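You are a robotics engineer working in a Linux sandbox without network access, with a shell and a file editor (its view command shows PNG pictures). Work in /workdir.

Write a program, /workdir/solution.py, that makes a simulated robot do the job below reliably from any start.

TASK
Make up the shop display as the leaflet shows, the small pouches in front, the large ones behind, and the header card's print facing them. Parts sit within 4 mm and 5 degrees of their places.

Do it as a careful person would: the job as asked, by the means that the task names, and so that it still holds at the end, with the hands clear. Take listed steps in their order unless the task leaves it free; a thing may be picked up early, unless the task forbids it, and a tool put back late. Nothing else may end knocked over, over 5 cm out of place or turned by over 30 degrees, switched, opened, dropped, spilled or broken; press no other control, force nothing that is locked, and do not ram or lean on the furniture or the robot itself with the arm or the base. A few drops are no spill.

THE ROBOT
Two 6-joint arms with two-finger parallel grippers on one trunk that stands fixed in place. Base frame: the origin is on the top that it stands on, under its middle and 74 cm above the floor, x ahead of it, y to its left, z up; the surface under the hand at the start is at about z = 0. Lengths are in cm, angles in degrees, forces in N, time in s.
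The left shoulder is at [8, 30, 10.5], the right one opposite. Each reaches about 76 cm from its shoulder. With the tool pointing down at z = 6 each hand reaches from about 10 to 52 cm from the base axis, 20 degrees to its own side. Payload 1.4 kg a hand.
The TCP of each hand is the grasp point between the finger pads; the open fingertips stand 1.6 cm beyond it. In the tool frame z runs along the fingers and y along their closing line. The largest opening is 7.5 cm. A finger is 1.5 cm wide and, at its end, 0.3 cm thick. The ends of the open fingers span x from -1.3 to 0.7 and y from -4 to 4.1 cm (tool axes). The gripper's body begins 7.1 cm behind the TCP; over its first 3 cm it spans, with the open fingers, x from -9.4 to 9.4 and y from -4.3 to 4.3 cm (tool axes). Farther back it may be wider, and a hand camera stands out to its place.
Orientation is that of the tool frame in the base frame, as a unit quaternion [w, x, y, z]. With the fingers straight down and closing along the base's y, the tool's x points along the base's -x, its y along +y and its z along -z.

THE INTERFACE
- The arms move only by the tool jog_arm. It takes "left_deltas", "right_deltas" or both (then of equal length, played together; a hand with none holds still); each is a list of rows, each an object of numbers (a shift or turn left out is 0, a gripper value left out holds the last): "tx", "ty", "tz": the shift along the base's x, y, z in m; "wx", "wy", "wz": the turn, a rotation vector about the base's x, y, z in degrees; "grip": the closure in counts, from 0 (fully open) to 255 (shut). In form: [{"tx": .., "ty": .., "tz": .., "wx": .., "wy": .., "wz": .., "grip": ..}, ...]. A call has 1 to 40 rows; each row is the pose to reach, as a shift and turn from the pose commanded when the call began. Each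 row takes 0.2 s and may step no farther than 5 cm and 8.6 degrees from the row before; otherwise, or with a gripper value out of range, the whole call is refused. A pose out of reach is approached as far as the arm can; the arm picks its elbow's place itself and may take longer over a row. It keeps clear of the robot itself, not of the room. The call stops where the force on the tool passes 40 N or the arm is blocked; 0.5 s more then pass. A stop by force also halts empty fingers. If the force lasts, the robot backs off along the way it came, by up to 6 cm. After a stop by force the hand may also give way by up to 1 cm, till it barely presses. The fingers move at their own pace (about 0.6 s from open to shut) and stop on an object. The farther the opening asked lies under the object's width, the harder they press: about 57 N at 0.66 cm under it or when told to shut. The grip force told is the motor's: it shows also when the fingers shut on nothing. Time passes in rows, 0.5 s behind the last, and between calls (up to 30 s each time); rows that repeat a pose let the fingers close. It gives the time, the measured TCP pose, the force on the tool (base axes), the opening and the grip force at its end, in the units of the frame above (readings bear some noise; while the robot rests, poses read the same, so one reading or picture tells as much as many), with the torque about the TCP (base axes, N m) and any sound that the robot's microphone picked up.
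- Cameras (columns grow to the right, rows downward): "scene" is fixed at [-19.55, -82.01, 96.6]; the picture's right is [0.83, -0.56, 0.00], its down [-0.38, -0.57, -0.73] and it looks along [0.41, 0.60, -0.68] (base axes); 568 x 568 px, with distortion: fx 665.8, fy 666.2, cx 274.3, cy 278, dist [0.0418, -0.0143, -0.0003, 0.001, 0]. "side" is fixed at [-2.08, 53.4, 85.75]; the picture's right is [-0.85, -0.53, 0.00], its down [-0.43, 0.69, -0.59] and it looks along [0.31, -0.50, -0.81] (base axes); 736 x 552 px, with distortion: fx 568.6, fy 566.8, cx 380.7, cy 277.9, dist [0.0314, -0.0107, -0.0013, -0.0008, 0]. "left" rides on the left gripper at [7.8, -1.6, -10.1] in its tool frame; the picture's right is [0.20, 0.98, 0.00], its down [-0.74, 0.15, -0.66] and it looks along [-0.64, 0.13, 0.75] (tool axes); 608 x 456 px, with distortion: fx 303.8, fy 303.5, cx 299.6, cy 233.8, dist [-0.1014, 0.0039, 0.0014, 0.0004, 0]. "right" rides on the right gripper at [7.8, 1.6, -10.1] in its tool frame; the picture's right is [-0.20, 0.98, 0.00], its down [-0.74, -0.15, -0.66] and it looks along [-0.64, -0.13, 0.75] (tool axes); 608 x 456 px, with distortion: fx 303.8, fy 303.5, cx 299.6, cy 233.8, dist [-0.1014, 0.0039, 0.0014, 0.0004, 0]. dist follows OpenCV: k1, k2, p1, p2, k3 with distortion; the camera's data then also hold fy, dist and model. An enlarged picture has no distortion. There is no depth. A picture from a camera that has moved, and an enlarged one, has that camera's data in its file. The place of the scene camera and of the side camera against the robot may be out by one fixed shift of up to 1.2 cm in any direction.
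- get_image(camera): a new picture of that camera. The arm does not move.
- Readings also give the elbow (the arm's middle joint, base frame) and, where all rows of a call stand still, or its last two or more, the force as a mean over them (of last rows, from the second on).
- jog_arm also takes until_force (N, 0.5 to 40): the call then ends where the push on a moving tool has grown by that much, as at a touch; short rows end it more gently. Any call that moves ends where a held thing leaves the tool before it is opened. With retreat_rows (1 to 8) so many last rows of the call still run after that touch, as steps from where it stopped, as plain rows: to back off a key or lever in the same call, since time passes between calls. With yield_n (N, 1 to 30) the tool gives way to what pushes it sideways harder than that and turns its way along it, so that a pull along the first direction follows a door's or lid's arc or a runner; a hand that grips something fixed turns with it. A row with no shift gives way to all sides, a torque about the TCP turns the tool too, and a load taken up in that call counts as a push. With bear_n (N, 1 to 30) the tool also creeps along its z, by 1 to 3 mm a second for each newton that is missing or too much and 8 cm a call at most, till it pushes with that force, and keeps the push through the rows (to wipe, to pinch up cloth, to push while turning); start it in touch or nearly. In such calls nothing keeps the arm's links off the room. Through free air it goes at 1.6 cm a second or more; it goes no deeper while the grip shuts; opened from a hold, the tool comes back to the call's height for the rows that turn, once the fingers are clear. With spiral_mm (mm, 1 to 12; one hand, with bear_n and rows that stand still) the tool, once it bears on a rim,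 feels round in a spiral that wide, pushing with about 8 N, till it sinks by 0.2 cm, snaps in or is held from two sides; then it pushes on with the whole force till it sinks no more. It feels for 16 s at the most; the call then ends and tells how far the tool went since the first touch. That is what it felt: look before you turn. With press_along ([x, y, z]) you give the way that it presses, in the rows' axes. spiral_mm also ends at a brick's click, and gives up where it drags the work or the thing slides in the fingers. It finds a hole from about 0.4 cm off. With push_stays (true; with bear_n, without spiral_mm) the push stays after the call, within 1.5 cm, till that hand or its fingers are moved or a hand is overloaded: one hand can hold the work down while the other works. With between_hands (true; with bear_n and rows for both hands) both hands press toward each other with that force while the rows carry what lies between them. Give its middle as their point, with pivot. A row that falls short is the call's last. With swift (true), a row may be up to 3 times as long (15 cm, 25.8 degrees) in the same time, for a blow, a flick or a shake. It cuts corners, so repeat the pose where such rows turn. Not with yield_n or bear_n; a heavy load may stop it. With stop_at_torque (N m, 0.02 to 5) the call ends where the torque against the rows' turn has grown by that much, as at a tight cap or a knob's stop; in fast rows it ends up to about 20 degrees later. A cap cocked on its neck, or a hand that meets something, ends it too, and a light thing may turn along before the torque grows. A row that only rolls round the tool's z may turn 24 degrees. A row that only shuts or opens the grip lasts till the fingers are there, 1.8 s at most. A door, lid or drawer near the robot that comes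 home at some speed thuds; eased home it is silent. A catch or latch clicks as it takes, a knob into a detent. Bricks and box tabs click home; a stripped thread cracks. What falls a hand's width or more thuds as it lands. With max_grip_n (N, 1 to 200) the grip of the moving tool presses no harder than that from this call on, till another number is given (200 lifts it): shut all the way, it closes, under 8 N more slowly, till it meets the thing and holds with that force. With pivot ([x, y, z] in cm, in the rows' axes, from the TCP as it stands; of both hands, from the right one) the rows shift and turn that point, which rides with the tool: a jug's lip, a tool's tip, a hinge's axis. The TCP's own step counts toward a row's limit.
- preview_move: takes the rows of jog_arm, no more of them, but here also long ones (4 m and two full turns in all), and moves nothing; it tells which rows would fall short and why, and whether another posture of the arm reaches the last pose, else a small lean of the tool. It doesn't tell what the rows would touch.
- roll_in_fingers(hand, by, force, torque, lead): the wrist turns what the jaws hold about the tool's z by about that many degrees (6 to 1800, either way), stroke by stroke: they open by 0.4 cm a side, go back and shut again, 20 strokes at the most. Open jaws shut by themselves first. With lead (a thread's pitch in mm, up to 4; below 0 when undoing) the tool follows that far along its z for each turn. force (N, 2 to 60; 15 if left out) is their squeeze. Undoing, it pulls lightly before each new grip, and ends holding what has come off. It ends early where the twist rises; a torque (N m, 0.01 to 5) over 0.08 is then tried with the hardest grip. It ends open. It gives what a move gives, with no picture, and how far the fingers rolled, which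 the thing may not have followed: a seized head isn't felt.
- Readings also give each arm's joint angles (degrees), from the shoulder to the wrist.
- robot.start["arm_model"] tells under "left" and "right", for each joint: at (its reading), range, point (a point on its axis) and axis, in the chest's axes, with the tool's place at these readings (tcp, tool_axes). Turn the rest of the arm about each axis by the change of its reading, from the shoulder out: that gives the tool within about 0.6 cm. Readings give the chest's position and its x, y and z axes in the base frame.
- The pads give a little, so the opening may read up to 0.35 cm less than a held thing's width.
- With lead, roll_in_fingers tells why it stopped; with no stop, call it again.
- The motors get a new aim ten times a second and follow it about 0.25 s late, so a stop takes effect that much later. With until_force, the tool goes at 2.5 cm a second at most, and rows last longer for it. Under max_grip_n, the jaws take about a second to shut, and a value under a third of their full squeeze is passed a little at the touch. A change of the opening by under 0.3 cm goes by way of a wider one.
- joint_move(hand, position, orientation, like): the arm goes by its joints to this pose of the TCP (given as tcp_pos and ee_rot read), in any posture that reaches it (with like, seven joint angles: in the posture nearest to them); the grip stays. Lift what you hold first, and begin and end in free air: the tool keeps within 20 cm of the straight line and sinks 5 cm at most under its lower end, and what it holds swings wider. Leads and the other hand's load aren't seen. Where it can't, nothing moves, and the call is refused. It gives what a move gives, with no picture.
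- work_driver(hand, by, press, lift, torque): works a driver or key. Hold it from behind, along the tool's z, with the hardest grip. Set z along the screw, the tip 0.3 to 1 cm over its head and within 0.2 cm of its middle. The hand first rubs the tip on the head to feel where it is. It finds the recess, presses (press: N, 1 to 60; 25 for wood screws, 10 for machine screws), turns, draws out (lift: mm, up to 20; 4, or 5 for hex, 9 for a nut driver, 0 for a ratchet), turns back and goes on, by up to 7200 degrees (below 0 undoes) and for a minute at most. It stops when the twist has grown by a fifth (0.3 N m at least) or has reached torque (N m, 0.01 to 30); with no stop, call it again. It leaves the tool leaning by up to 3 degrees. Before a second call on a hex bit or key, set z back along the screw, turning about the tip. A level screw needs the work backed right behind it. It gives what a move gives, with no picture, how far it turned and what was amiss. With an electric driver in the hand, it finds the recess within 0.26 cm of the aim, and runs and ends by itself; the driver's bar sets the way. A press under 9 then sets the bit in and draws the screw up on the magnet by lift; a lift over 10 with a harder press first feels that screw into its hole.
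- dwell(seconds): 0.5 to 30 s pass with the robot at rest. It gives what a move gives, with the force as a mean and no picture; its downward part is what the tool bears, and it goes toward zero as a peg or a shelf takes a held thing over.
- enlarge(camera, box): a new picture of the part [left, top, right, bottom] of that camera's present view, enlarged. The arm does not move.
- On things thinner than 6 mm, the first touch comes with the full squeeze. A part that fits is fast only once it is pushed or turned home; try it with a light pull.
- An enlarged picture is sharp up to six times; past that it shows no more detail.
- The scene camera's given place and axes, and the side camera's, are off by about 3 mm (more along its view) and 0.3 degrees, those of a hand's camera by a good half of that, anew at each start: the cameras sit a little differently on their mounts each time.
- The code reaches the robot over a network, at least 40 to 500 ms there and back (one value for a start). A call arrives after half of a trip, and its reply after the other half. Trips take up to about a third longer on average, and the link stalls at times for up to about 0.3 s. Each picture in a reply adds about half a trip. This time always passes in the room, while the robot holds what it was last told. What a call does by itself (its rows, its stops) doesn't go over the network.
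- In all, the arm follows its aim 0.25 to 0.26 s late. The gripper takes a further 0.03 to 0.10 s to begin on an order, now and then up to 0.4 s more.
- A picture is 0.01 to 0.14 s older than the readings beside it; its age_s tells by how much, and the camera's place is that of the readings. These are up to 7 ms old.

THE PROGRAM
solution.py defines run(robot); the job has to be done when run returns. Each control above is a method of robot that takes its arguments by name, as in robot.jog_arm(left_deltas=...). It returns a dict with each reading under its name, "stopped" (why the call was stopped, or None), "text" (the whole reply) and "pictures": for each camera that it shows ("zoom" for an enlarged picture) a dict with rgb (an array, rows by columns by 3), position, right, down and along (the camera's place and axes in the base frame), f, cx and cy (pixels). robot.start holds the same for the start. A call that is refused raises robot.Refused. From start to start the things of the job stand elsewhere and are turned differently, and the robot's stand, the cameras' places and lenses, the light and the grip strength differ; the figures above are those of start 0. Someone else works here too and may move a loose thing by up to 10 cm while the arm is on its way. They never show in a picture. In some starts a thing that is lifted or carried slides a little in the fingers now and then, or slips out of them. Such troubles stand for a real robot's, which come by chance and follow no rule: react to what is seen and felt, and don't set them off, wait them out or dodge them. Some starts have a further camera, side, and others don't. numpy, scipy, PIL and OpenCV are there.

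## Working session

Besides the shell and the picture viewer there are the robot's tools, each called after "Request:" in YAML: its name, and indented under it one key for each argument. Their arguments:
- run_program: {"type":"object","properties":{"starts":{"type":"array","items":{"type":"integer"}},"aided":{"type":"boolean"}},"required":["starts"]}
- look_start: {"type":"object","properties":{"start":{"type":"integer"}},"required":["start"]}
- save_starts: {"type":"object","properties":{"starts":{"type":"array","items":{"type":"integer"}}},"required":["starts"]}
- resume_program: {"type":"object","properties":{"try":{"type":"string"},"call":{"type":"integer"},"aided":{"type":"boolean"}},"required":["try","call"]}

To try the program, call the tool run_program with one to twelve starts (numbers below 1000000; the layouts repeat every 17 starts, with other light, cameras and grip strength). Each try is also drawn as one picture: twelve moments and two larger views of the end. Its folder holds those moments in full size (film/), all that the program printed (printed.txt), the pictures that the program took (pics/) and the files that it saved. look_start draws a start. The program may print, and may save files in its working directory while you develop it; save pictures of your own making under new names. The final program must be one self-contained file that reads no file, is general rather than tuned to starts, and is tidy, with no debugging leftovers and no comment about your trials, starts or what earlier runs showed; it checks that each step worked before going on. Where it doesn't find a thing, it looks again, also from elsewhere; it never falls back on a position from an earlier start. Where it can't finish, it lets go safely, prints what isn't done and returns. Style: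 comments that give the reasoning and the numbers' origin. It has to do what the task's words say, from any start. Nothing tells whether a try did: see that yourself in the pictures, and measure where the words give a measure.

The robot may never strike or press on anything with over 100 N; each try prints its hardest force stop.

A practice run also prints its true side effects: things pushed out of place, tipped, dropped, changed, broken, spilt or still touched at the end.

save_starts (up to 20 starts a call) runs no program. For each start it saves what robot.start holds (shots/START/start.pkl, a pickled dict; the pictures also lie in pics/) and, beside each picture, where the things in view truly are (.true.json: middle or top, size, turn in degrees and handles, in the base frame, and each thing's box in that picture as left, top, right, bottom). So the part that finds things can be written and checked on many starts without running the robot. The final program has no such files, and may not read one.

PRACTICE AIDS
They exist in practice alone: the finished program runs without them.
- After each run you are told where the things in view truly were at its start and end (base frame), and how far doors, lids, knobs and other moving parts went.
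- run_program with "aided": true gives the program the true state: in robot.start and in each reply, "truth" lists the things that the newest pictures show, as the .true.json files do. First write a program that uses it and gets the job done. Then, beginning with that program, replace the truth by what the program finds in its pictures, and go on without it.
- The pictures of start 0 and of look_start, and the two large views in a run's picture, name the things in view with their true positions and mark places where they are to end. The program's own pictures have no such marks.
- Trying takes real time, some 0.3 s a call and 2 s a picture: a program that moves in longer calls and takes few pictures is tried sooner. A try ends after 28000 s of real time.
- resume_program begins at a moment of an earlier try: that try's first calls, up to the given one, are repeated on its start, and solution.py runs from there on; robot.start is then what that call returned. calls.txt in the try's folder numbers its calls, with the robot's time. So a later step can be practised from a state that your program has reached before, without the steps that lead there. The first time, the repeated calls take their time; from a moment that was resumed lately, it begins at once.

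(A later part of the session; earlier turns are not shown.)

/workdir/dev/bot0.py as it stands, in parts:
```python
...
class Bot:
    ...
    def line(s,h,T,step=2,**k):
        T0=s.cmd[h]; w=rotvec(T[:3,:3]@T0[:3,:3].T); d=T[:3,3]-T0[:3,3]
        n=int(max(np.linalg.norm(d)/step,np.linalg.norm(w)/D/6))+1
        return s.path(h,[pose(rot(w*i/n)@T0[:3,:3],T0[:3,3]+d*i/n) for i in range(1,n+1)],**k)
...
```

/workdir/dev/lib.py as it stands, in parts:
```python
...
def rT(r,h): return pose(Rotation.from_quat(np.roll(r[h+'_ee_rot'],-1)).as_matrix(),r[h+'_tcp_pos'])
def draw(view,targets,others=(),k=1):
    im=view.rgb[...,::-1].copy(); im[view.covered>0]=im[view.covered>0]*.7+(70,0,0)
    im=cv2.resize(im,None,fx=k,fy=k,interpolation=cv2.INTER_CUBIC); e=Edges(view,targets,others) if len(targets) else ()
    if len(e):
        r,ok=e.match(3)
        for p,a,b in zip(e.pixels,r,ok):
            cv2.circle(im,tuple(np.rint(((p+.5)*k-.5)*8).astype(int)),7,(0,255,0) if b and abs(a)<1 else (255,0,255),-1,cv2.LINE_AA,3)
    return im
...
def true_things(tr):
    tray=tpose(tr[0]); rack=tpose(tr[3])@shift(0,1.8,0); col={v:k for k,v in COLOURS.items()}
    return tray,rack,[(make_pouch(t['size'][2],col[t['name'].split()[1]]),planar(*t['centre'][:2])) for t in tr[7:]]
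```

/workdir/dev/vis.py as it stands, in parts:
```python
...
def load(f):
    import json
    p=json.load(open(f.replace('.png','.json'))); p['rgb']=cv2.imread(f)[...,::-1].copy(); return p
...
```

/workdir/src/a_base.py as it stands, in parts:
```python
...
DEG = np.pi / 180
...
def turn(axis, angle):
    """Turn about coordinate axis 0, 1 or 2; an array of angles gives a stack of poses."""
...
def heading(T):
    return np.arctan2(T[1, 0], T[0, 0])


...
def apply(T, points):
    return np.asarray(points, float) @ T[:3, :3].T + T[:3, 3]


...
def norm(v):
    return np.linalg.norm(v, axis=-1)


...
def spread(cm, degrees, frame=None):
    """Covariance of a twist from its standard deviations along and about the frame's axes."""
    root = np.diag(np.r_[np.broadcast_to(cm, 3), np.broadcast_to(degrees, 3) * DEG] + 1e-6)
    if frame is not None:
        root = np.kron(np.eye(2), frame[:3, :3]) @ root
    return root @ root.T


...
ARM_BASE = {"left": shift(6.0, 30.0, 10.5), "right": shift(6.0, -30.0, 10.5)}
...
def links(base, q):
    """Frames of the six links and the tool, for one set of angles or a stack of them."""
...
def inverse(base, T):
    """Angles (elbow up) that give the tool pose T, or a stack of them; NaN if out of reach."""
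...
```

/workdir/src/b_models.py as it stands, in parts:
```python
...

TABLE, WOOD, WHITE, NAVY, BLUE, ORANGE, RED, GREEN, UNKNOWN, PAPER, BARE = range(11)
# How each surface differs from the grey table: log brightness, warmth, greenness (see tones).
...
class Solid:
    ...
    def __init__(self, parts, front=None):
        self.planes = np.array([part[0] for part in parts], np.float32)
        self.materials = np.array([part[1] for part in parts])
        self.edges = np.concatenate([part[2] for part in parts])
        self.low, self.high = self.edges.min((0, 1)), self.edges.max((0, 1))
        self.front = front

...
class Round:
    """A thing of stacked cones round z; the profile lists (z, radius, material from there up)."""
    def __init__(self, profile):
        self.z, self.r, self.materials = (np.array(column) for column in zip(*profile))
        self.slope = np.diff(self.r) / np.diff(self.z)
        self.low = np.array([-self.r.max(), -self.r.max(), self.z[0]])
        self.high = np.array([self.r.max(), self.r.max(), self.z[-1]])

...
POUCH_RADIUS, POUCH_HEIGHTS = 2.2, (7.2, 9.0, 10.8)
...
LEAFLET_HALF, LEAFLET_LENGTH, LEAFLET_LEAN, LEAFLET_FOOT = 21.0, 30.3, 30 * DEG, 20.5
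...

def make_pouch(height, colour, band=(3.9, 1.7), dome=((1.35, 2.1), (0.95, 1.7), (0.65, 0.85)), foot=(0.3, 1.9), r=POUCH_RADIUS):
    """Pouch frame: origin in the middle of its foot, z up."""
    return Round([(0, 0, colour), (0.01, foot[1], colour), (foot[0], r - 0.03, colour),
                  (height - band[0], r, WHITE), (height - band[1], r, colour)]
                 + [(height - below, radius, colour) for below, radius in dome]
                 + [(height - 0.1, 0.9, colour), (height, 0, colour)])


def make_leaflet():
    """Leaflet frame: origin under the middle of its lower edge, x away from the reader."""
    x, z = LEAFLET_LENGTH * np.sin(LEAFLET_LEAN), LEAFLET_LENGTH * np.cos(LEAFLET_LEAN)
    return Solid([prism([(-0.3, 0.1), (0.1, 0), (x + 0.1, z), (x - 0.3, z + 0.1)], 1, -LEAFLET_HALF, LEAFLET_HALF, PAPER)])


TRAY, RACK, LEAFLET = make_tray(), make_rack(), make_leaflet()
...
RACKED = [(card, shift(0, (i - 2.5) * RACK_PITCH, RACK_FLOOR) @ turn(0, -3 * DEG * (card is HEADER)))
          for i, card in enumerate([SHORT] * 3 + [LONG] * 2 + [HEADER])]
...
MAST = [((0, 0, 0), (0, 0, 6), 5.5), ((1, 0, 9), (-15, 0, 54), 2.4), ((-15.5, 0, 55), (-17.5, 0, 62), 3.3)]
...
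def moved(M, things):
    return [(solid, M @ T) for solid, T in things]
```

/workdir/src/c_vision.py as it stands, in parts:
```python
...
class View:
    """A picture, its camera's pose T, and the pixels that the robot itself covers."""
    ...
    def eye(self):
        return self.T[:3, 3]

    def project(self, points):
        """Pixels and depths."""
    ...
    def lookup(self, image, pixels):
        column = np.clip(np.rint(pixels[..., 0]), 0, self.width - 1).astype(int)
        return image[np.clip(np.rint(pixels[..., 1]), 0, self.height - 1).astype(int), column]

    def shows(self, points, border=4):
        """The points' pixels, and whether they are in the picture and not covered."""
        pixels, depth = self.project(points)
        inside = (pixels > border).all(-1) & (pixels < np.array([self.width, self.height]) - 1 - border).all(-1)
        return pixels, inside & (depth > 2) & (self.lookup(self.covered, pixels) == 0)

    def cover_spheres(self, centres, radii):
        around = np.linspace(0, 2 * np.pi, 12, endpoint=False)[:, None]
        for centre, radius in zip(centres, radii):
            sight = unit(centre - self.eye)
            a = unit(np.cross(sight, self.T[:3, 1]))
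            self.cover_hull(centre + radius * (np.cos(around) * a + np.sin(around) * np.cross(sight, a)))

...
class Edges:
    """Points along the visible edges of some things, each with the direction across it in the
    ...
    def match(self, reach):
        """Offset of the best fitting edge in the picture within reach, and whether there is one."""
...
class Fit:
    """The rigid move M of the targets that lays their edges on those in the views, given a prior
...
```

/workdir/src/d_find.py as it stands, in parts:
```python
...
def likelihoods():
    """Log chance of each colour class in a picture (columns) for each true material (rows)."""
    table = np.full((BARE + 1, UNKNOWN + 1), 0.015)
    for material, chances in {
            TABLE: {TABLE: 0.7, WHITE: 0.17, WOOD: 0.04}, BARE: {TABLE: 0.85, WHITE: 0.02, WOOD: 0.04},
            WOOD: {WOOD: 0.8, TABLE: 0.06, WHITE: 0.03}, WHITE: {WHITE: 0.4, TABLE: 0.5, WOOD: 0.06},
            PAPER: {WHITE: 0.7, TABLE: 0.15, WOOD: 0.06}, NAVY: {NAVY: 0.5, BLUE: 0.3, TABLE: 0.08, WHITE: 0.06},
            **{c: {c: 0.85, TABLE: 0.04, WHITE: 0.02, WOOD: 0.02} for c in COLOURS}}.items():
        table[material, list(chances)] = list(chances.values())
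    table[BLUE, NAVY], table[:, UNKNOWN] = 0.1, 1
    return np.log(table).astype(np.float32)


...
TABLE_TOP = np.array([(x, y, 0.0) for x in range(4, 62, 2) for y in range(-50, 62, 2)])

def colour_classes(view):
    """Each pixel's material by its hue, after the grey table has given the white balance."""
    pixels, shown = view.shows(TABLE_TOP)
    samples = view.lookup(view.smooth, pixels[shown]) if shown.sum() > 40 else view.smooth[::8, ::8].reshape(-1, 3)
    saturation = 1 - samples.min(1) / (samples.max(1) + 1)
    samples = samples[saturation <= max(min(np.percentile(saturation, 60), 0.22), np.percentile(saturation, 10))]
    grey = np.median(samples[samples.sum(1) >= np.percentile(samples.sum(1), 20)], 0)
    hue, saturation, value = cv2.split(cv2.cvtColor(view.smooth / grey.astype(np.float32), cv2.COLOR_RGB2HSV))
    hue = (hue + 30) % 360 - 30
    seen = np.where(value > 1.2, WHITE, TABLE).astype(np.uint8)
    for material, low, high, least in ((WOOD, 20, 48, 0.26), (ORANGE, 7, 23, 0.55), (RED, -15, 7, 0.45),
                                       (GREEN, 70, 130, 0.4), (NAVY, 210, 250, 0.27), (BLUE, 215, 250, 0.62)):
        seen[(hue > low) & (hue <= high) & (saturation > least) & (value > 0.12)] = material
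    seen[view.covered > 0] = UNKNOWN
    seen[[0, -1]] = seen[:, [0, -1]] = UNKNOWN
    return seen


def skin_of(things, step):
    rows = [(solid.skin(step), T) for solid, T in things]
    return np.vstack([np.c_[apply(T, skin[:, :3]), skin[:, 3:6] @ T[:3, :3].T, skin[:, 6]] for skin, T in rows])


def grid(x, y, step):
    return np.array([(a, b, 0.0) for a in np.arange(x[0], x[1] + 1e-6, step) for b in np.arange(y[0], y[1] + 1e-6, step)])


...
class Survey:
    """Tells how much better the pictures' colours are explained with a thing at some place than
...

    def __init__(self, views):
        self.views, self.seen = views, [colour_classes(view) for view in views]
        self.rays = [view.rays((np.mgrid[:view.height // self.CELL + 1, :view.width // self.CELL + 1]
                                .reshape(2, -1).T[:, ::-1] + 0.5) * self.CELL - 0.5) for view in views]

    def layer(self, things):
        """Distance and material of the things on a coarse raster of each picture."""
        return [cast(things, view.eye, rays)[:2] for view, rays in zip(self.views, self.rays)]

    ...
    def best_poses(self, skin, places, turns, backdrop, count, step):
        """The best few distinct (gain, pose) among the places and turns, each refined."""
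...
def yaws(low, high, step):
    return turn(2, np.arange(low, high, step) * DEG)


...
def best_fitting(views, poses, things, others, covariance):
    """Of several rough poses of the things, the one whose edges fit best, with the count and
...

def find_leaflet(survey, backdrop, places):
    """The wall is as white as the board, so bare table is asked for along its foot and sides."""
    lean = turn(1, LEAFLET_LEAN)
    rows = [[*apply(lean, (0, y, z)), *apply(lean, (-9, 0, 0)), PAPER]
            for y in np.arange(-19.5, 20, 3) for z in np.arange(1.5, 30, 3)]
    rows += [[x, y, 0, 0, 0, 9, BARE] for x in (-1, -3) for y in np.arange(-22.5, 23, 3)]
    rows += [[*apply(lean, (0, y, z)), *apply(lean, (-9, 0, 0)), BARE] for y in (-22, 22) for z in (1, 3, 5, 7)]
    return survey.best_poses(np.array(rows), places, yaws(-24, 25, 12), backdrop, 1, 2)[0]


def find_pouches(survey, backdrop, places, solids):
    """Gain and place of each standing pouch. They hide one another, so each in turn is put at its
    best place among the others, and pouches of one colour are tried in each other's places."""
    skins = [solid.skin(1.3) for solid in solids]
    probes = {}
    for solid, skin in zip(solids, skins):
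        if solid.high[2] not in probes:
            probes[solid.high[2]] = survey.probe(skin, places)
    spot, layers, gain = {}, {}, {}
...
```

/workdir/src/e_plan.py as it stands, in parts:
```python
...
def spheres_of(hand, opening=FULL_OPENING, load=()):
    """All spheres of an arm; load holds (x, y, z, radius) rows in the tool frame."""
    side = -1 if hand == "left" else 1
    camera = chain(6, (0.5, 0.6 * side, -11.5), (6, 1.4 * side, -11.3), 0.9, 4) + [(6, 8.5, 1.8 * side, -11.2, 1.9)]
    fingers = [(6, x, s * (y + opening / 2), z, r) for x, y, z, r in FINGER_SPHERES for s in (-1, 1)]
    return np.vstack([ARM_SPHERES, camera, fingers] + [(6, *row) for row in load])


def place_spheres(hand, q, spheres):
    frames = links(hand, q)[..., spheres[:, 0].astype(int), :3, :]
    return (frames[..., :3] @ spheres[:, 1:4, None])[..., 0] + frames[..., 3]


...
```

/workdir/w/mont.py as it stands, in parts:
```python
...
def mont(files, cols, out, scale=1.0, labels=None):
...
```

View /workdir/w/a.png

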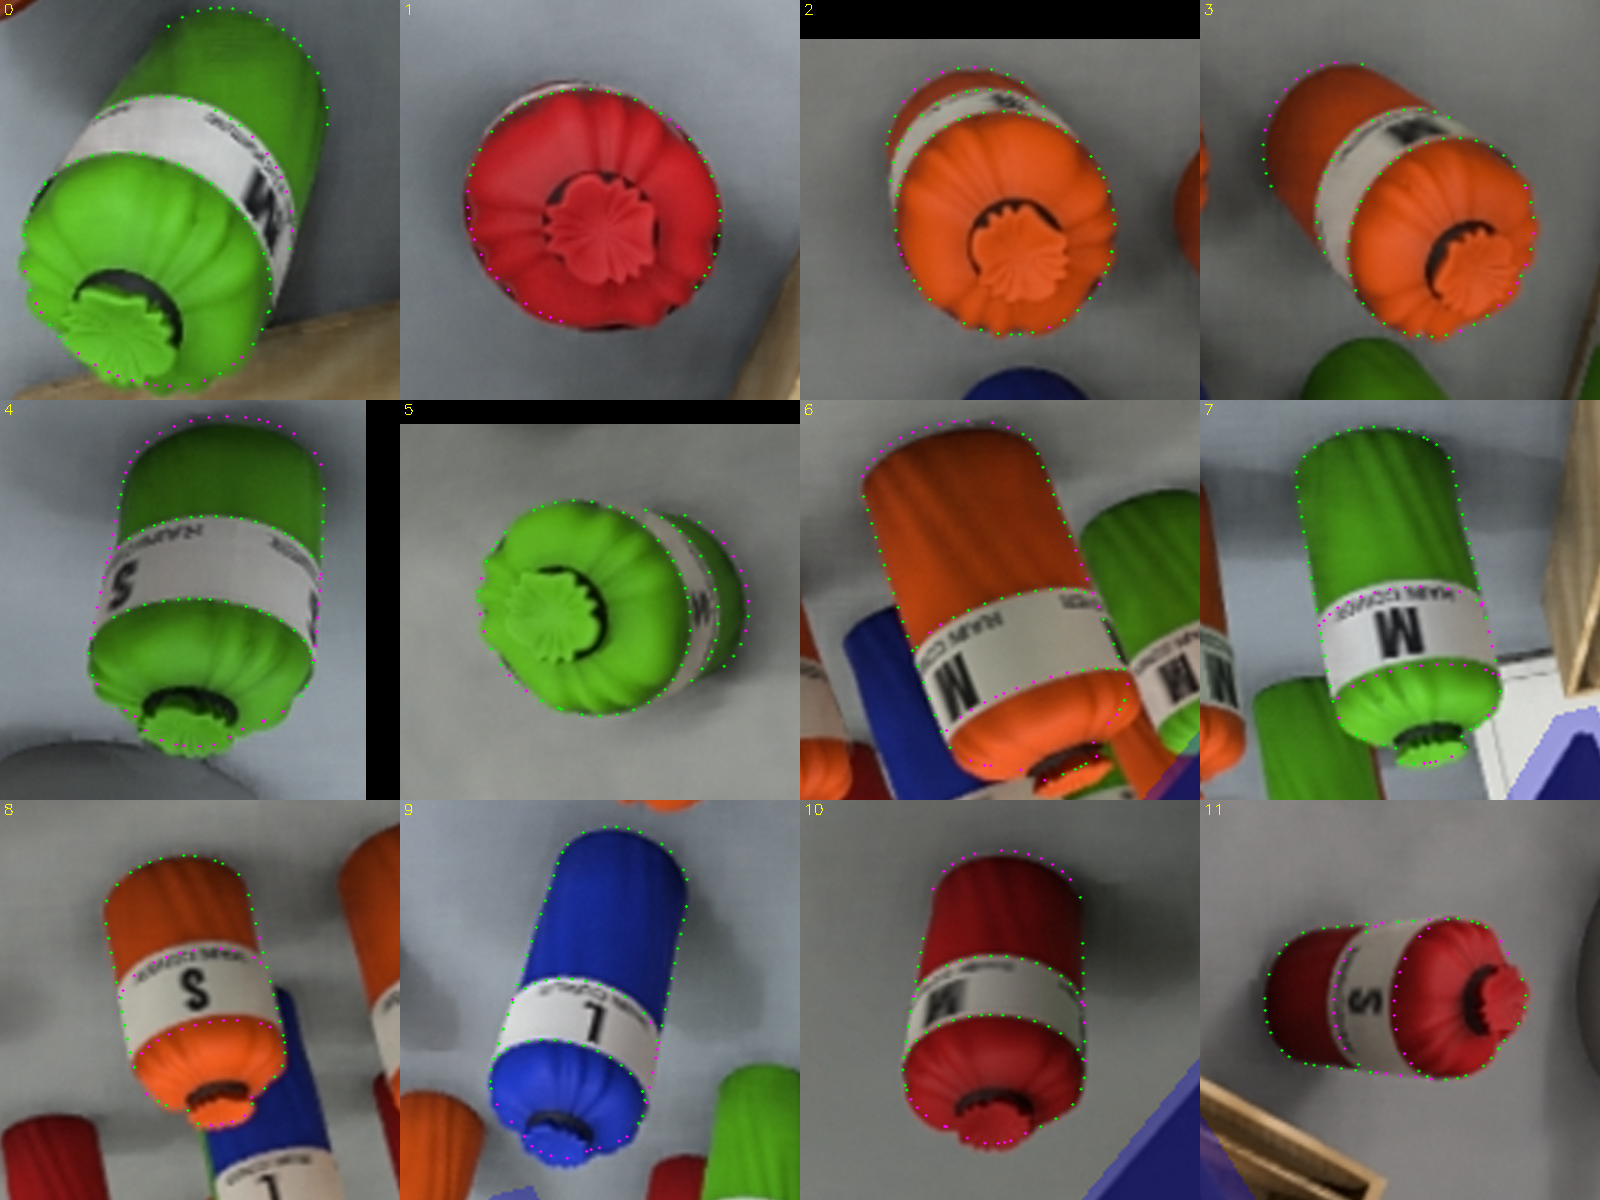

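```bash
cd /workdir && cat > dev/m3.py <<'E'
exec(open('/workdir/dev/lib.py').read())
C=pickle.load(open('w/pv.pkl','rb'))[:26]
def mk(H,c,p):
    return Round([(0,0,c),(.01,p[0],c),(p[1],p[2],c),(H-p[3]-.01,p[2],c),(H-p[3],p[5],WHITE),(H-p[4],p[5],c),(H-1.35,p[6],c),(H-1.0,p[7],c),(H-p[8],.85,c),(H-p[9],p[10],c),(H-p[9]+.01,0,c)])
p=np.array([1.9,.3,2.17,4.1,1.9,2.2,2.1,1.7,.65,.0,.9]); Ts=[c[3] for c in C]
def resid(p):
    out=[]
    for (v,H,c,T,rest),T in zip(C,Ts):
        e=Edges(v,[(mk(H,c,p),T)],[],3); r,ok=e.match(3); out.append((ok*np.exp(-.5*(r/.6)**2)).mean())
    return np.mean(out)
for it in range(5):
    fs=[Fit([v],[(mk(H,c,p),T)],rest,T[:3,3],spread((.4,.4,.3),.5)) for (v,H,c,_,rest),T in zip(C,[c[3] for c in C])]
    Ts=[f.M@c[3] for f,c in zip(fs,C)]; print(np.mean([f.share for f in fs]).round(3),np.median([f.x[2] for f in fs]).round(2),p)
    for i in range(len(p)):
        d=np.array([-.1,-.04,0,.04,.1])*(.5 if i in (2,5) else 1); sc=[resid(p+np.eye(len(p))[i]*x) for x in d]; p[i]+=d[np.argmax(sc)]
print(p)
E
python dev/m3.py
```

```text
0.876 0.02 [1.9  0.3  2.17 4.1  1.9  2.2  2.1  1.7  0.65 0.   0.9 ]
0.891 0.01 [1.86 0.3  2.17 4.14 1.86 2.2  2.1  1.8  0.69 0.   0.9 ]
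0.894 0.01 [1.86 0.3  2.17 4.14 1.86 2.2  2.1  1.84 0.59 0.   0.9 ]
0.892 0.01 [1.86 0.3  2.17 4.14 1.86 2.2  2.1  1.84 0.55 0.   0.9 ]
0.893 0.01 [1.86 0.3  2.17 4.14 1.86 2.2  2.1  1.84 0.55 0.   0.9 ]
[1.86 0.3  2.17 4.14 1.86 2.2  2.1  1.84 0.55 0.   0.9 ]
```

```bash
cd /workdir && python - <<'E'
s=open('src/b_models.py').read()
a=s.index('def make_pouch('); b=s.index('def make_leaflet')
s=s[:a]+'''def make_pouch(height, colour):
    """Pouch frame: origin in the middle of its foot, z up. The white band and the gathered top
    are alike in all sizes."""
    top = [(4.14, 2.19, WHITE), (1.86, POUCH_RADIUS, colour), (1.35, 2.1, colour), (1.0, 1.84, colour),
           (0.55, 0.85, colour), (0.01, 0.9, colour), (0, 0, colour)]
    return Round([(0, 0, colour), (0.01, 1.86, colour), (0.3, 2.17, colour)]
                 + [(height - below, radius, material) for below, radius, material in top])


'''+s[b:]
open('src/b_models.py','w').write(s)
s=open('src/d_find.py').read()
a=s.index('def colour_classes'); b=s.index('def skin_of')
s=s[:a]+'''def balanced(view):
    """Hue, saturation and value, after the grey table has given the white balance."""
    pixels, shown = view.shows(TABLE_TOP)
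    samples = view.lookup(view.smooth, pixels[shown]) if shown.sum() > 40 else view.smooth[::8, ::8].reshape(-1, 3)
    saturation = 1 - samples.min(1) / (samples.max(1) + 1)
    samples = samples[saturation <= max(min(np.percentile(saturation, 60), 0.22), np.percentile(saturation, 10))]
    grey = np.median(samples[samples.sum(1) >= np.percentile(samples.sum(1), 20)], 0)
    return cv2.split(cv2.cvtColor(view.smooth / grey.astype(np.float32), cv2.COLOR_RGB2HSV))


def colour_classes(view):
    """Each pixel's material by its hue."""
    hue, saturation, value = balanced(view)
    hue = (hue + 30) % 360 - 30
    seen = np.where(value > 1.2, WHITE, TABLE).astype(np.uint8)
    for material, low, high, least in ((WOOD, 20, 48, 0.26), (ORANGE, 7, 23, 0.55), (RED, -15, 7, 0.45),
                                       (GREEN, 70, 130, 0.4), (NAVY, 210, 250, 0.27), (BLUE, 215, 250, 0.62)):
        seen[(hue > low) & (hue <= high) & (saturation > least) & (value > 0.12)] = material
    return seen


def print_classes(view):
    """WHITE only for white with print on it within a few cm, since the wall is as white as paper."""
    _, saturation, value = balanced(view)
    size = int(view.focal[0] * 8 / norm(view.eye - (55, 15, 10))) | 1
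    lightness = value * (1 - saturation)
    paper = cv2.morphologyEx(lightness, cv2.MORPH_CLOSE, cv2.getStructuringElement(cv2.MORPH_ELLIPSE, (size, size)))
    ink = (lightness < 0.65 * paper) & (paper > 1.1) & (view.covered == 0)
    near = cv2.blur(ink.astype(np.float32), (size, size)) > 0.01
    return np.where(near & (paper > 1.1), WHITE, TABLE).astype(np.uint8)


'''+s[b:]
s=s.replace('''    def __init__(self, views):
        self.views, self.seen = views, [colour_classes(view) for view in views]
''','''    def __init__(self, views, classify=colour_classes):
        self.views, self.seen = views, [classify(view) for view in views]
        for view, seen in zip(views, self.seen):
            seen[view.covered > 0] = seen[[0, -1]] = seen[:, [0, -1]] = UNKNOWN
''')
open('src/d_find.py','w').write(s)
s=open('src/e_plan.py').read()
s=s.replace('''def place_spheres(hand, q, spheres):
    frames = links(hand, q)''','''def place_spheres(base, q, spheres):
    frames = links(base, q)''')
open('src/e_plan.py','w').write(s)
E
cat > dev/f2.py <<'E'
exec(open('/workdir/dev/lib.py').read())
def cover(v,r):
    for h in ARM_BASE:
        B=ARM_BASE[h]; S=spheres_of(h); v.cover_spheres(place_spheres(B,inverse(B,rT(r,h)),S),S[:,4]+.8)
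    for a,b,rad in MAST+[(B[:3,3]*(1,1,0),B[:3,3]+(1,0,6),4.5) for B in ARM_BASE.values()]:
        v.cover_spheres(np.linspace(a,b,20),[rad]*20)
ims=[]; out={}
for s in range(17):
    st=pickle.load(open(f'shots/{s}/start.pkl','rb')); tr=json.load(open(f'shots/{s}/pics/000_scene.true.json'))['things']; cams=sys.argv[1].split(',')
    views=[View(st['pictures'][c]) for c in cams]
    for v in views: cover(v,st)
    tray,rack,pouches=true_things(tr); t=time.time(); sv=Survey(views,print_classes)
    known=[(TRAY,tray)]+moved(rack,[(RACK,np.eye(4))]+RACKED)+pouches
    g,L=find_leaflet(sv,[(d,m*0) for d,m in sv.layer(known)],grid((38,74),(-16,50),2))
    L2,f=best_fitting(views,[L],[(LEAFLET,np.eye(4))],known,spread((1.5,1.5,1),(.5,.5,3)))
    print(s,int(g),L[:2,3],round(heading(L)/DEG),L2[:2,3],round(heading(L2)/DEG,1),f.count,round(f.share,2),round(time.time()-t,1)); out[s]=L2
    im=draw(views[0],[(LEAFLET,L2)],known); im[sv.seen[0]==WHITE,0]=0; ims.append(cv2.resize(im,(400,340)))
mont(ims,5,'w/a.png',1)
if len(cams)>1: pickle.dump(out,open('w/leaf.pkl','wb'))
E
python dev/f2.py scene,side; python dev/f2.py scene
```

```text
0 1764 [53.6  7. ] 3 [53.157  7.546] 1.6 103 0.64 1.4
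1 1250 [52.4 18.6] 1 [51.451 20.694] -3.6 110 0.7 1.4
2 1613 [53.  18.4] -1 [52.476 17.376] -0.6 86 0.61 1.1
3 2669 [51.2 12.8] 0 [51.827 12.005] -0.6 155 0.62 1.3
4 999 [45.6 30. ] 2 [45.479 31.065] 2.7 101 0.59 1.1
5 1535 [49.6 12. ] -2 [50.066 12.329] 0.9 118 0.72 1.0
6 1528 [50.6  8. ] 10 [49.843  7.694] 11.0 63 0.51 1.0
7 1472 [53.6  2.8] -32 [53.112  2.981] -33.3 17 0.18 1.0
8 2483 [49.2  7.2] -7 [47.788  7.532] -0.7 139 0.67 1.2
9 1660 [55.6 -1.6] -2 [53.348  1.073] 0.3 154 0.64 1.1
10 1609 [49.6 12. ] 2 [49.785  8.859] -0.9 89 0.71 1.1
11 2025 [48. 13.] 0 [46.482 11.966] 3.1 114 0.68 1.0
12 1049 [51.4  5.6] -2 [51.868  8.304] -3.2 68 0.68 1.0
13 1835 [56. 26.] -7 [52.801 25.943] -2.4 113 0.68 1.1
14 1691 [51.  28.4] -5 [49.529 26.875] 0.2 104 0.59 1.1
15 862 [56.4 26. ] -27 [56.249 26.609] -27.6 6 0.05 1.0
16 2122 [52.  21.4] -1 [52.179 20.348] 0.7 153 0.74 0.9
0 921 [57.4  8. ] 13 [56.851  7.499] 13.4 11 0.1 0.4
1 641 [56.  23.6] -21 [53.281 24.688] -21.6 14 0.11 0.5
2 1172 [52. 18.] -1 [51.961 16.769] -0.4 69 0.49 0.4
3 1316 [52.  12.4] -1 [51.336 11.847] -1.2 144 0.68 0.5
4 503 [46.4 24. ] 1 [43.766 27.349] -1.6 59 0.32 0.5
5 533 [54.8  9.6] -10 [55.123 10.944] -9.8 10 0.06 0.5
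6 994 [53.6  8. ] 0 [52.336  9.237] 0.2 7 0.06 0.5
7 691 [54.4 -2. ] -13 [53.08  -2.302] -12.8 16 0.12 0.4
8 1471 [48.8  6.6] 2 [48.046  7.404] 0.3 68 0.67 0.4
9 1096 [56.8  1.2] -8 [55.058  2.525] -7.7 17 0.12 0.4
10 1291 [49.6  9. ] 2 [49.709  8.587] -0.5 89 0.72 0.4
11 996 [49.4 12.6] -7 [48.509 12.891] -5.3 26 0.15 0.5
12 251 [52.2 -5.6] 16 [52.483 -4.977] 16.4 4 0.05 0.4
13 947 [56. 26.] -7 [52.803 25.943] -2.4 113 0.68 0.5
14 683 [53.4 25.2] -2 [50.619 26.163] 0.2 105 0.64 0.5
15 471 [56. 26.] -27 [55.444 26.978] -27.7 9 0.06 0.5
16 1353 [53. 22.] 1 [52.192 20.292] 1.3 152 0.71 0.4
```

View /workdir/w/a.png

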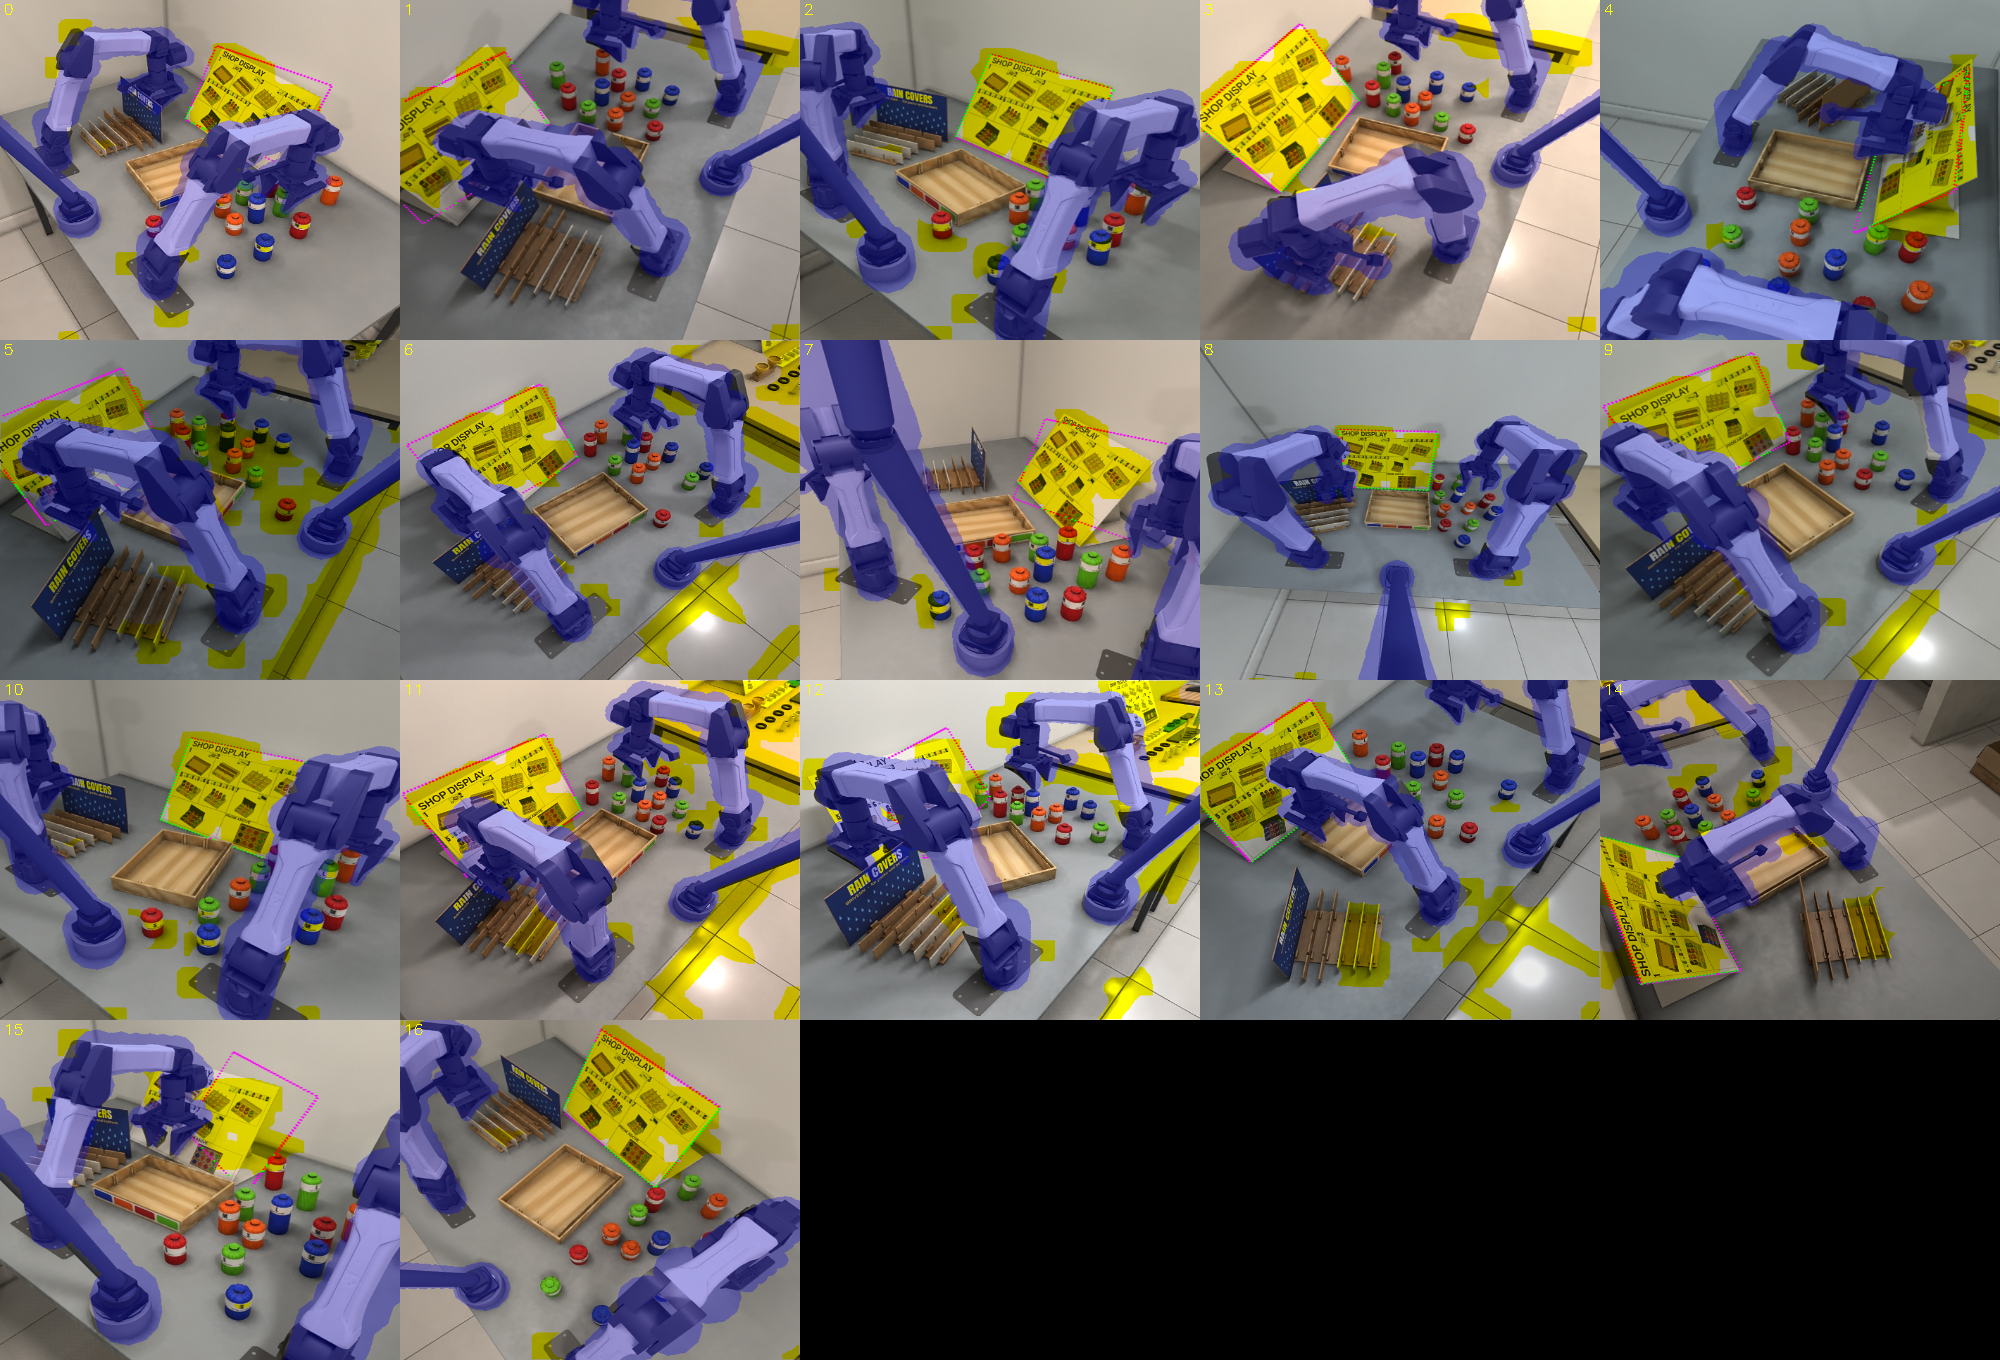

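```bash
cd /workdir && cat > dev/m4.py <<'E'
exec(open('/workdir/dev/lib.py').read())
leaf=pickle.load(open('w/leaf.pkl','rb')); ims=[]
for s,c in ((16,'scene'),(3,'scene'),(8,'side'),(10,'side')):
    st=pickle.load(open(f'shots/{s}/start.pkl','rb')); v=View(st['pictures'][c]); L=leaf[s]
    f=Fit([v],[(LEAFLET,L)],[],L[:3,3],spread(1,.7)); L=f.M@L@turn(1,LEAFLET_LEAN)
    Y,Z=np.meshgrid(np.arange(23,-23,-.05),np.arange(32,-2,-.05)); P=apply(L,np.stack([Y*0-.3,Y,Z],-1))
    im=cv2.remap(v.rgb[...,::-1].copy(),v.project(P)[0].astype(np.float32),None,cv2.INTER_CUBIC)
    for y in range(-20,21,5): cv2.line(im,((23-y)*20,0),((23-y)*20,700),(0,0,255),1); cv2.putText(im,str(y),((23-y)*20,14),0,.5,(0,0,255))
    for z in range(0,31,5): cv2.line(im,(0,(32-z)*20),(920,(32-z)*20),(0,0,255),1); cv2.putText(im,str(z),(0,(32-z)*20),0,.5,(0,0,255))
    ims.append(im)
mont(ims,2,'w/a.png',.85)
E
python dev/m4.py
```

```text
(no output)
```

View /workdir/w/a.png

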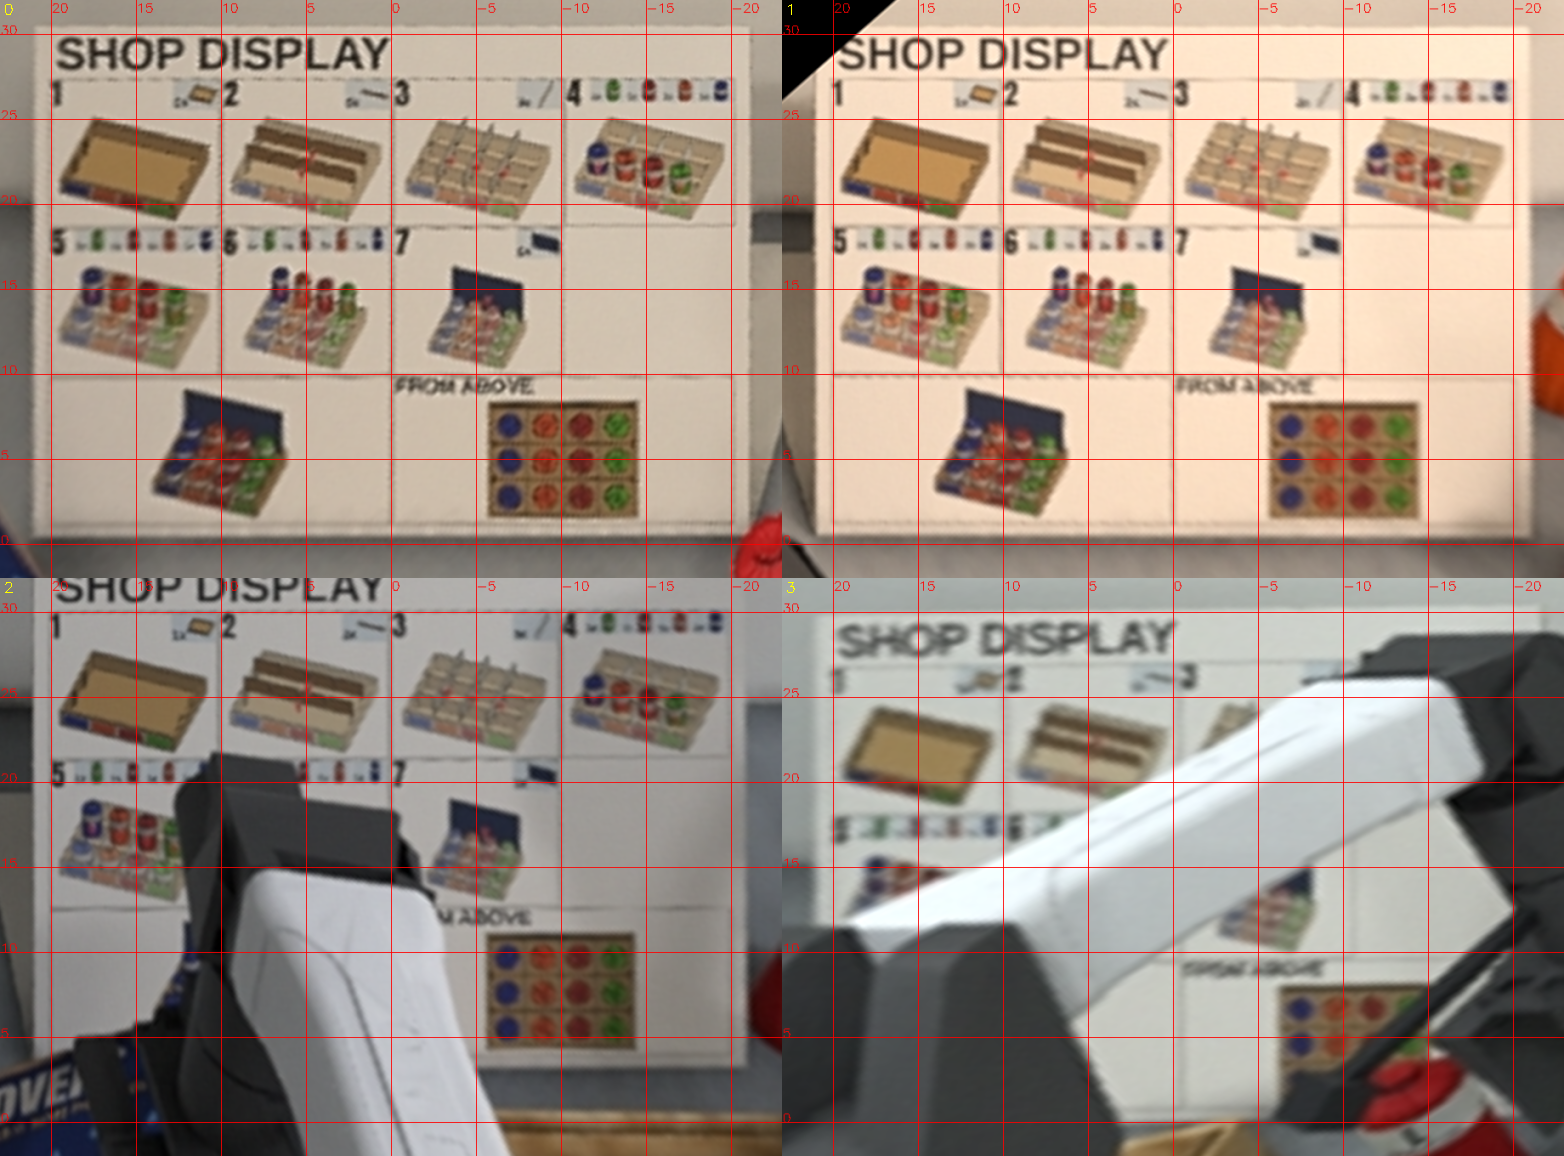

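```bash
cd /workdir && python - <<'E'
s=open('src/d_find.py').read()
a=s.index('def print_classes'); b=s.index('def skin_of')
s=s[:a]+'''def print_classes(view):
    """WHITE for paper and wall alike, WOOD for anything printed on white."""
    _, saturation, value = balanced(view)
    size = int(view.focal[0] * 10 / norm(view.eye - (55, 15, 10))) | 1
    lightness = cv2.blur(value * (1 - saturation), (size // 10 | 1,) * 2)
    paper = cv2.morphologyEx(lightness, cv2.MORPH_CLOSE, np.ones((size, size), np.uint8))
    return np.where(paper < 1.05, TABLE, np.where(lightness < 0.8 * paper, WOOD, WHITE)).astype(np.uint8)


'''+s[b:]
a=s.index('def find_leaflet'); b=s.index('def find_pouches')
s=s[:a]+'''def find_leaflet(survey, backdrop, places):
    """The wall is as white as the sheet, so it is told by where its title and pictures are."""
    pictures = ([(10, 28.9, 10, 1), (10, 5.2, 3.2, 3.2), (-10, 5, 4.4, 3.4)] + [(y, 22.1, 3.9, 2.3) for y in (15, 5, -5, -15)]
                + [(15, 13.3, 3.9, 2.3), (5, 13.2, 2.8, 2.5), (-5, 13.3, 2.4, 2.5)])
    lean = turn(1, LEAFLET_LEAN)
    rows = [[*apply(lean, (-0.3, y, z)), *apply(lean, (-4, 0, 0)),
             WOOD if any(abs(y - a) < wide and abs(z - b) < high for a, b, wide, high in pictures) else PAPER]
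            for y in np.arange(-19, 20, 2) for z in np.arange(1, 30, 2)]
    return survey.best_poses(np.array(rows), places, yaws(-24, 25, 8), backdrop, 3, 2)[0]


'''+s[b:]
open('src/d_find.py','w').write(s)
E
sed -i 's/im\[sv.seen\[0\]==WHITE,0\]=0/im[sv.seen[0]==WOOD,1]=200/; s/(1.5,1.5,1),(.5,.5,3)/(.8,.8,.6),(.4,.4,1.5)/' dev/f2.py
python dev/f2.py scene,side > w/o1; python dev/f2.py scene > w/o2; paste w/o1 w/o2
```

```text
0 2118 [53.  7.] 2 [53.046  7.57 ] 1.8 97 0.61 1.7	0 1106 [53.4  7. ] 4 [53.019  6.664] 4.0 37 0.34 1.1
1 1592 [51.6 20. ] -3 [51.43  20.696] -3.6 111 0.7 1.6	1 794 [57.  20.6] -19 [56.933 20.525] -19.1 6 0.05 1.0
2 1717 [53.  16.4] 2 [53.23  15.572] 0.8 69 0.61 1.6	2 1403 [52.4 16.4] 1 [51.854 16.391] 0.3 69 0.49 1.0
3 3158 [51.6 11.2] 0 [50.921 11.89 ] -0.2 134 0.63 1.9	3 1600 [51.  11.6] -1 [50.856 11.932] -0.3 132 0.62 1.0
4 1429 [46. 31.] 3 [45.5   31.066] 2.8 101 0.59 1.9	4 424 [46.  31.2] 4 [45.866 30.61 ] 2.8 85 0.47 1.0
5 1951 [49.6 12.4] 1 [49.951 12.36 ] 1.1 112 0.69 1.7	5 756 [ 69.6 -13.2] -26 [ 69.575 -13.231] -26.4 2 0.02 1.0
6 1889 [50.4  7.6] 11 [50.219  8.103] 11.5 94 0.51 2.1	6 1275 [50.   7.6] 8 [49.942  8.177] 9.1 38 0.3 1.0
7 1592 [74.8 -2. ] 14 [74.806 -2.04 ] 14.2 3 0.02 2.1	7 1025 [76.8  0.4] 9 [76.728  0.362] 8.8 4 0.03 1.0
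8 3092 [48.   7.4] 0 [47.627  7.533] -0.2 141 0.68 2.0	8 1891 [47.6  7. ] 2 [47.704  7.319] 1.3 64 0.63 1.0
9 1861 [53.   1.4] 0 [53.021  1.321] 0.5 121 0.5 2.0	9 1167 [53.  1.] 2 [52.614  1.59 ] 1.0 69 0.48 1.0
10 1883 [50.   8.6] 4 [49.904  8.532] 4.4 2 0.03 2.1	10 1564 [50.4  8.4] 5 [50.377  7.856] 4.3 28 0.22 1.1
11 2208 [47.  11.6] 3 [46.36  11.934] 3.4 114 0.68 2.0	11 1070 [46.4 11.8] 4 [46.252 11.918] 3.6 113 0.68 1.2
12 1264 [52.   7.4] -3 [51.867  8.315] -3.2 70 0.69 1.9	12 545 [ 75.8 -16.2] -31 [ 75.763 -16.113] -31.2 2 0.02 1.0
13 2053 [52.6 25.4] -1 [52.326 25.926] -1.2 111 0.66 2.1	13 1034 [53.  25.4] -2 [52.387 25.943] -1.4 111 0.66 1.0
14 1888 [50.  26.6] 0 [49.472 26.841] 0.4 104 0.59 2.0	14 746 [50.8 25.6] 1 [50.551 26.099] 0.7 86 0.53 1.0
15 1549 [65.4 31.4] 12 [65.231 31.306] 11.8 5 0.04 2.2	15 838 [63.4  9. ] 17 [63.349  9.142] 16.9 10 0.05 1.1
16 2387 [52.  19.6] 1 [52.153 20.267] 0.8 148 0.71 2.4	16 1628 [52.  19.6] 1 [51.799 20.188] 0.6 136 0.63 1.0
```

```bash
cd /workdir && python - <<'E'
s=open('src/d_find.py').read()
s=s.replace("BARE: {TABLE: 0.85, WHITE: 0.02, WOOD: 0.04}","ROOM: {TABLE: 0.25, WHITE: 0.6, WOOD: 0.15}").replace("BARE + 1","INK + 1")
s=s.replace("PAPER: {WHITE: 0.7, TABLE: 0.15, WOOD: 0.06},","PAPER: {WHITE: 0.75, TABLE: 0.12, WOOD: 0.1}, INK: {WOOD: 0.75, WHITE: 0.15, TABLE: 0.1},\n           ")
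s=s.replace("             WOOD if any(","             INK if any(")
s=s.replace("def find_leaflet(survey, backdrop, places):","def find_leaflet(views, places, others):")
s=s.replace("    return survey.best_poses(np.array(rows), places, yaws(-24, 25, 8), backdrop, 3, 2)[0]","""    survey = Survey(views, print_classes)
    backdrop = [(distance, np.full_like(material, ROOM)) for distance, material in survey.layer(others)]
    return survey.best_poses(np.array(rows), places, yaws(-24, 25, 8), backdrop, 3, 2)[0]""")
open('src/d_find.py','w').write(s)
s=open('src/b_models.py').read()
s=s.replace("PAPER, BARE = range(11)","PAPER, ROOM, INK = range(12)")
open('src/b_models.py','w').write(s)
E
sed -i 's/g,L=find_leaflet(.*/g,L=find_leaflet(views,grid((38,74),(-16,50),2),known)/' dev/f2.py
python dev/f2.py scene,side > w/o1; python dev/f2.py scene > w/o2; paste w/o1 w/o2
```

```text
0 661 [53.  7.] 2 [53.049  7.571] 1.8 97 0.61 1.8	0 348 [53.4  7. ] 4 [53.019  6.664] 4.0 37 0.34 1.0
1 433 [51.6 20. ] -3 [51.43  20.696] -3.6 111 0.7 2.1	1 208 [51.6 20. ] -3 [51.43  20.697] -3.6 112 0.7 0.9
2 438 [53.  16.4] 2 [53.23  15.572] 0.8 69 0.61 2.0	2 426 [52.4 16.4] 1 [51.854 16.391] 0.3 69 0.49 0.8
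3 902 [51.4 12. ] -1 [51.747 11.982] -0.8 155 0.61 2.2	3 486 [51.  11.6] -1 [50.856 11.932] -0.3 132 0.62 0.9
4 367 [46. 31.] 3 [45.5   31.066] 2.8 101 0.59 2.2	4 98 [46.  31.8] 3 [45.901 30.936] 2.6 87 0.48 1.0
5 574 [49.6 12.4] 1 [49.951 12.36 ] 1.1 112 0.69 2.1	5 142 [50.4 12.2] -1 [50.128 12.333] 0.7 117 0.71 1.0
6 541 [50.4  7.2] 12 [49.915  7.502] 11.5 63 0.52 2.2	6 372 [50.   7.6] 8 [49.942  8.177] 9.1 38 0.3 0.9
7 38 [ 53.4 -10.8] 26 [ 53.645 -10.788] 26.3 15 0.1 2.0	7 27 [ 54. -11.] 27 [ 54.152 -11.072] 26.9 11 0.06 0.8
8 955 [47.6  7. ] 0 [47.606  7.523] -0.1 138 0.67 2.1	8 588 [47.6  7. ] 2 [47.704  7.319] 1.3 64 0.63 1.0
9 532 [53.   1.4] 0 [53.021  1.321] 0.5 121 0.5 2.0	9 347 [53.  1.] 2 [52.614  1.59 ] 1.0 69 0.48 0.9
10 531 [49.  8.] 0 [47.791  7.102] -0.0 33 0.61 2.0	10 495 [49.4  7.6] 0 [49.434  8.06 ] 0.1 73 0.58 1.1
11 615 [47.  11.6] 3 [46.36  11.934] 3.4 114 0.68 1.8	11 323 [46.4 11.8] 4 [46.252 11.918] 3.6 113 0.68 1.1
12 374 [52.   7.4] -3 [51.867  8.315] -3.2 70 0.69 1.7	12 56 [54.  7.] -8 [53.873  8.048] -7.3 26 0.26 1.0
13 572 [52.4 25.4] -1 [52.305 25.928] -1.1 110 0.66 1.8	13 319 [53.  25.4] -1 [52.365 25.928] -1.2 111 0.67 1.0
14 496 [50.  26.6] 1 [49.471 26.825] 0.6 104 0.59 1.6	14 212 [50.8 25.6] 1 [50.551 26.099] 0.7 86 0.53 1.0
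15 103 [48.4 34.4] -6 [47.999 34.096] -5.7 73 0.78 1.6	15 80 [47.4 33.8] -4 [46.44  33.438] -4.2 67 0.55 1.0
16 716 [52.  19.6] 1 [52.153 20.267] 0.8 148 0.71 2.0	16 496 [52.  19.6] 1 [51.799 20.188] 0.6 136 0.63 1.0
```

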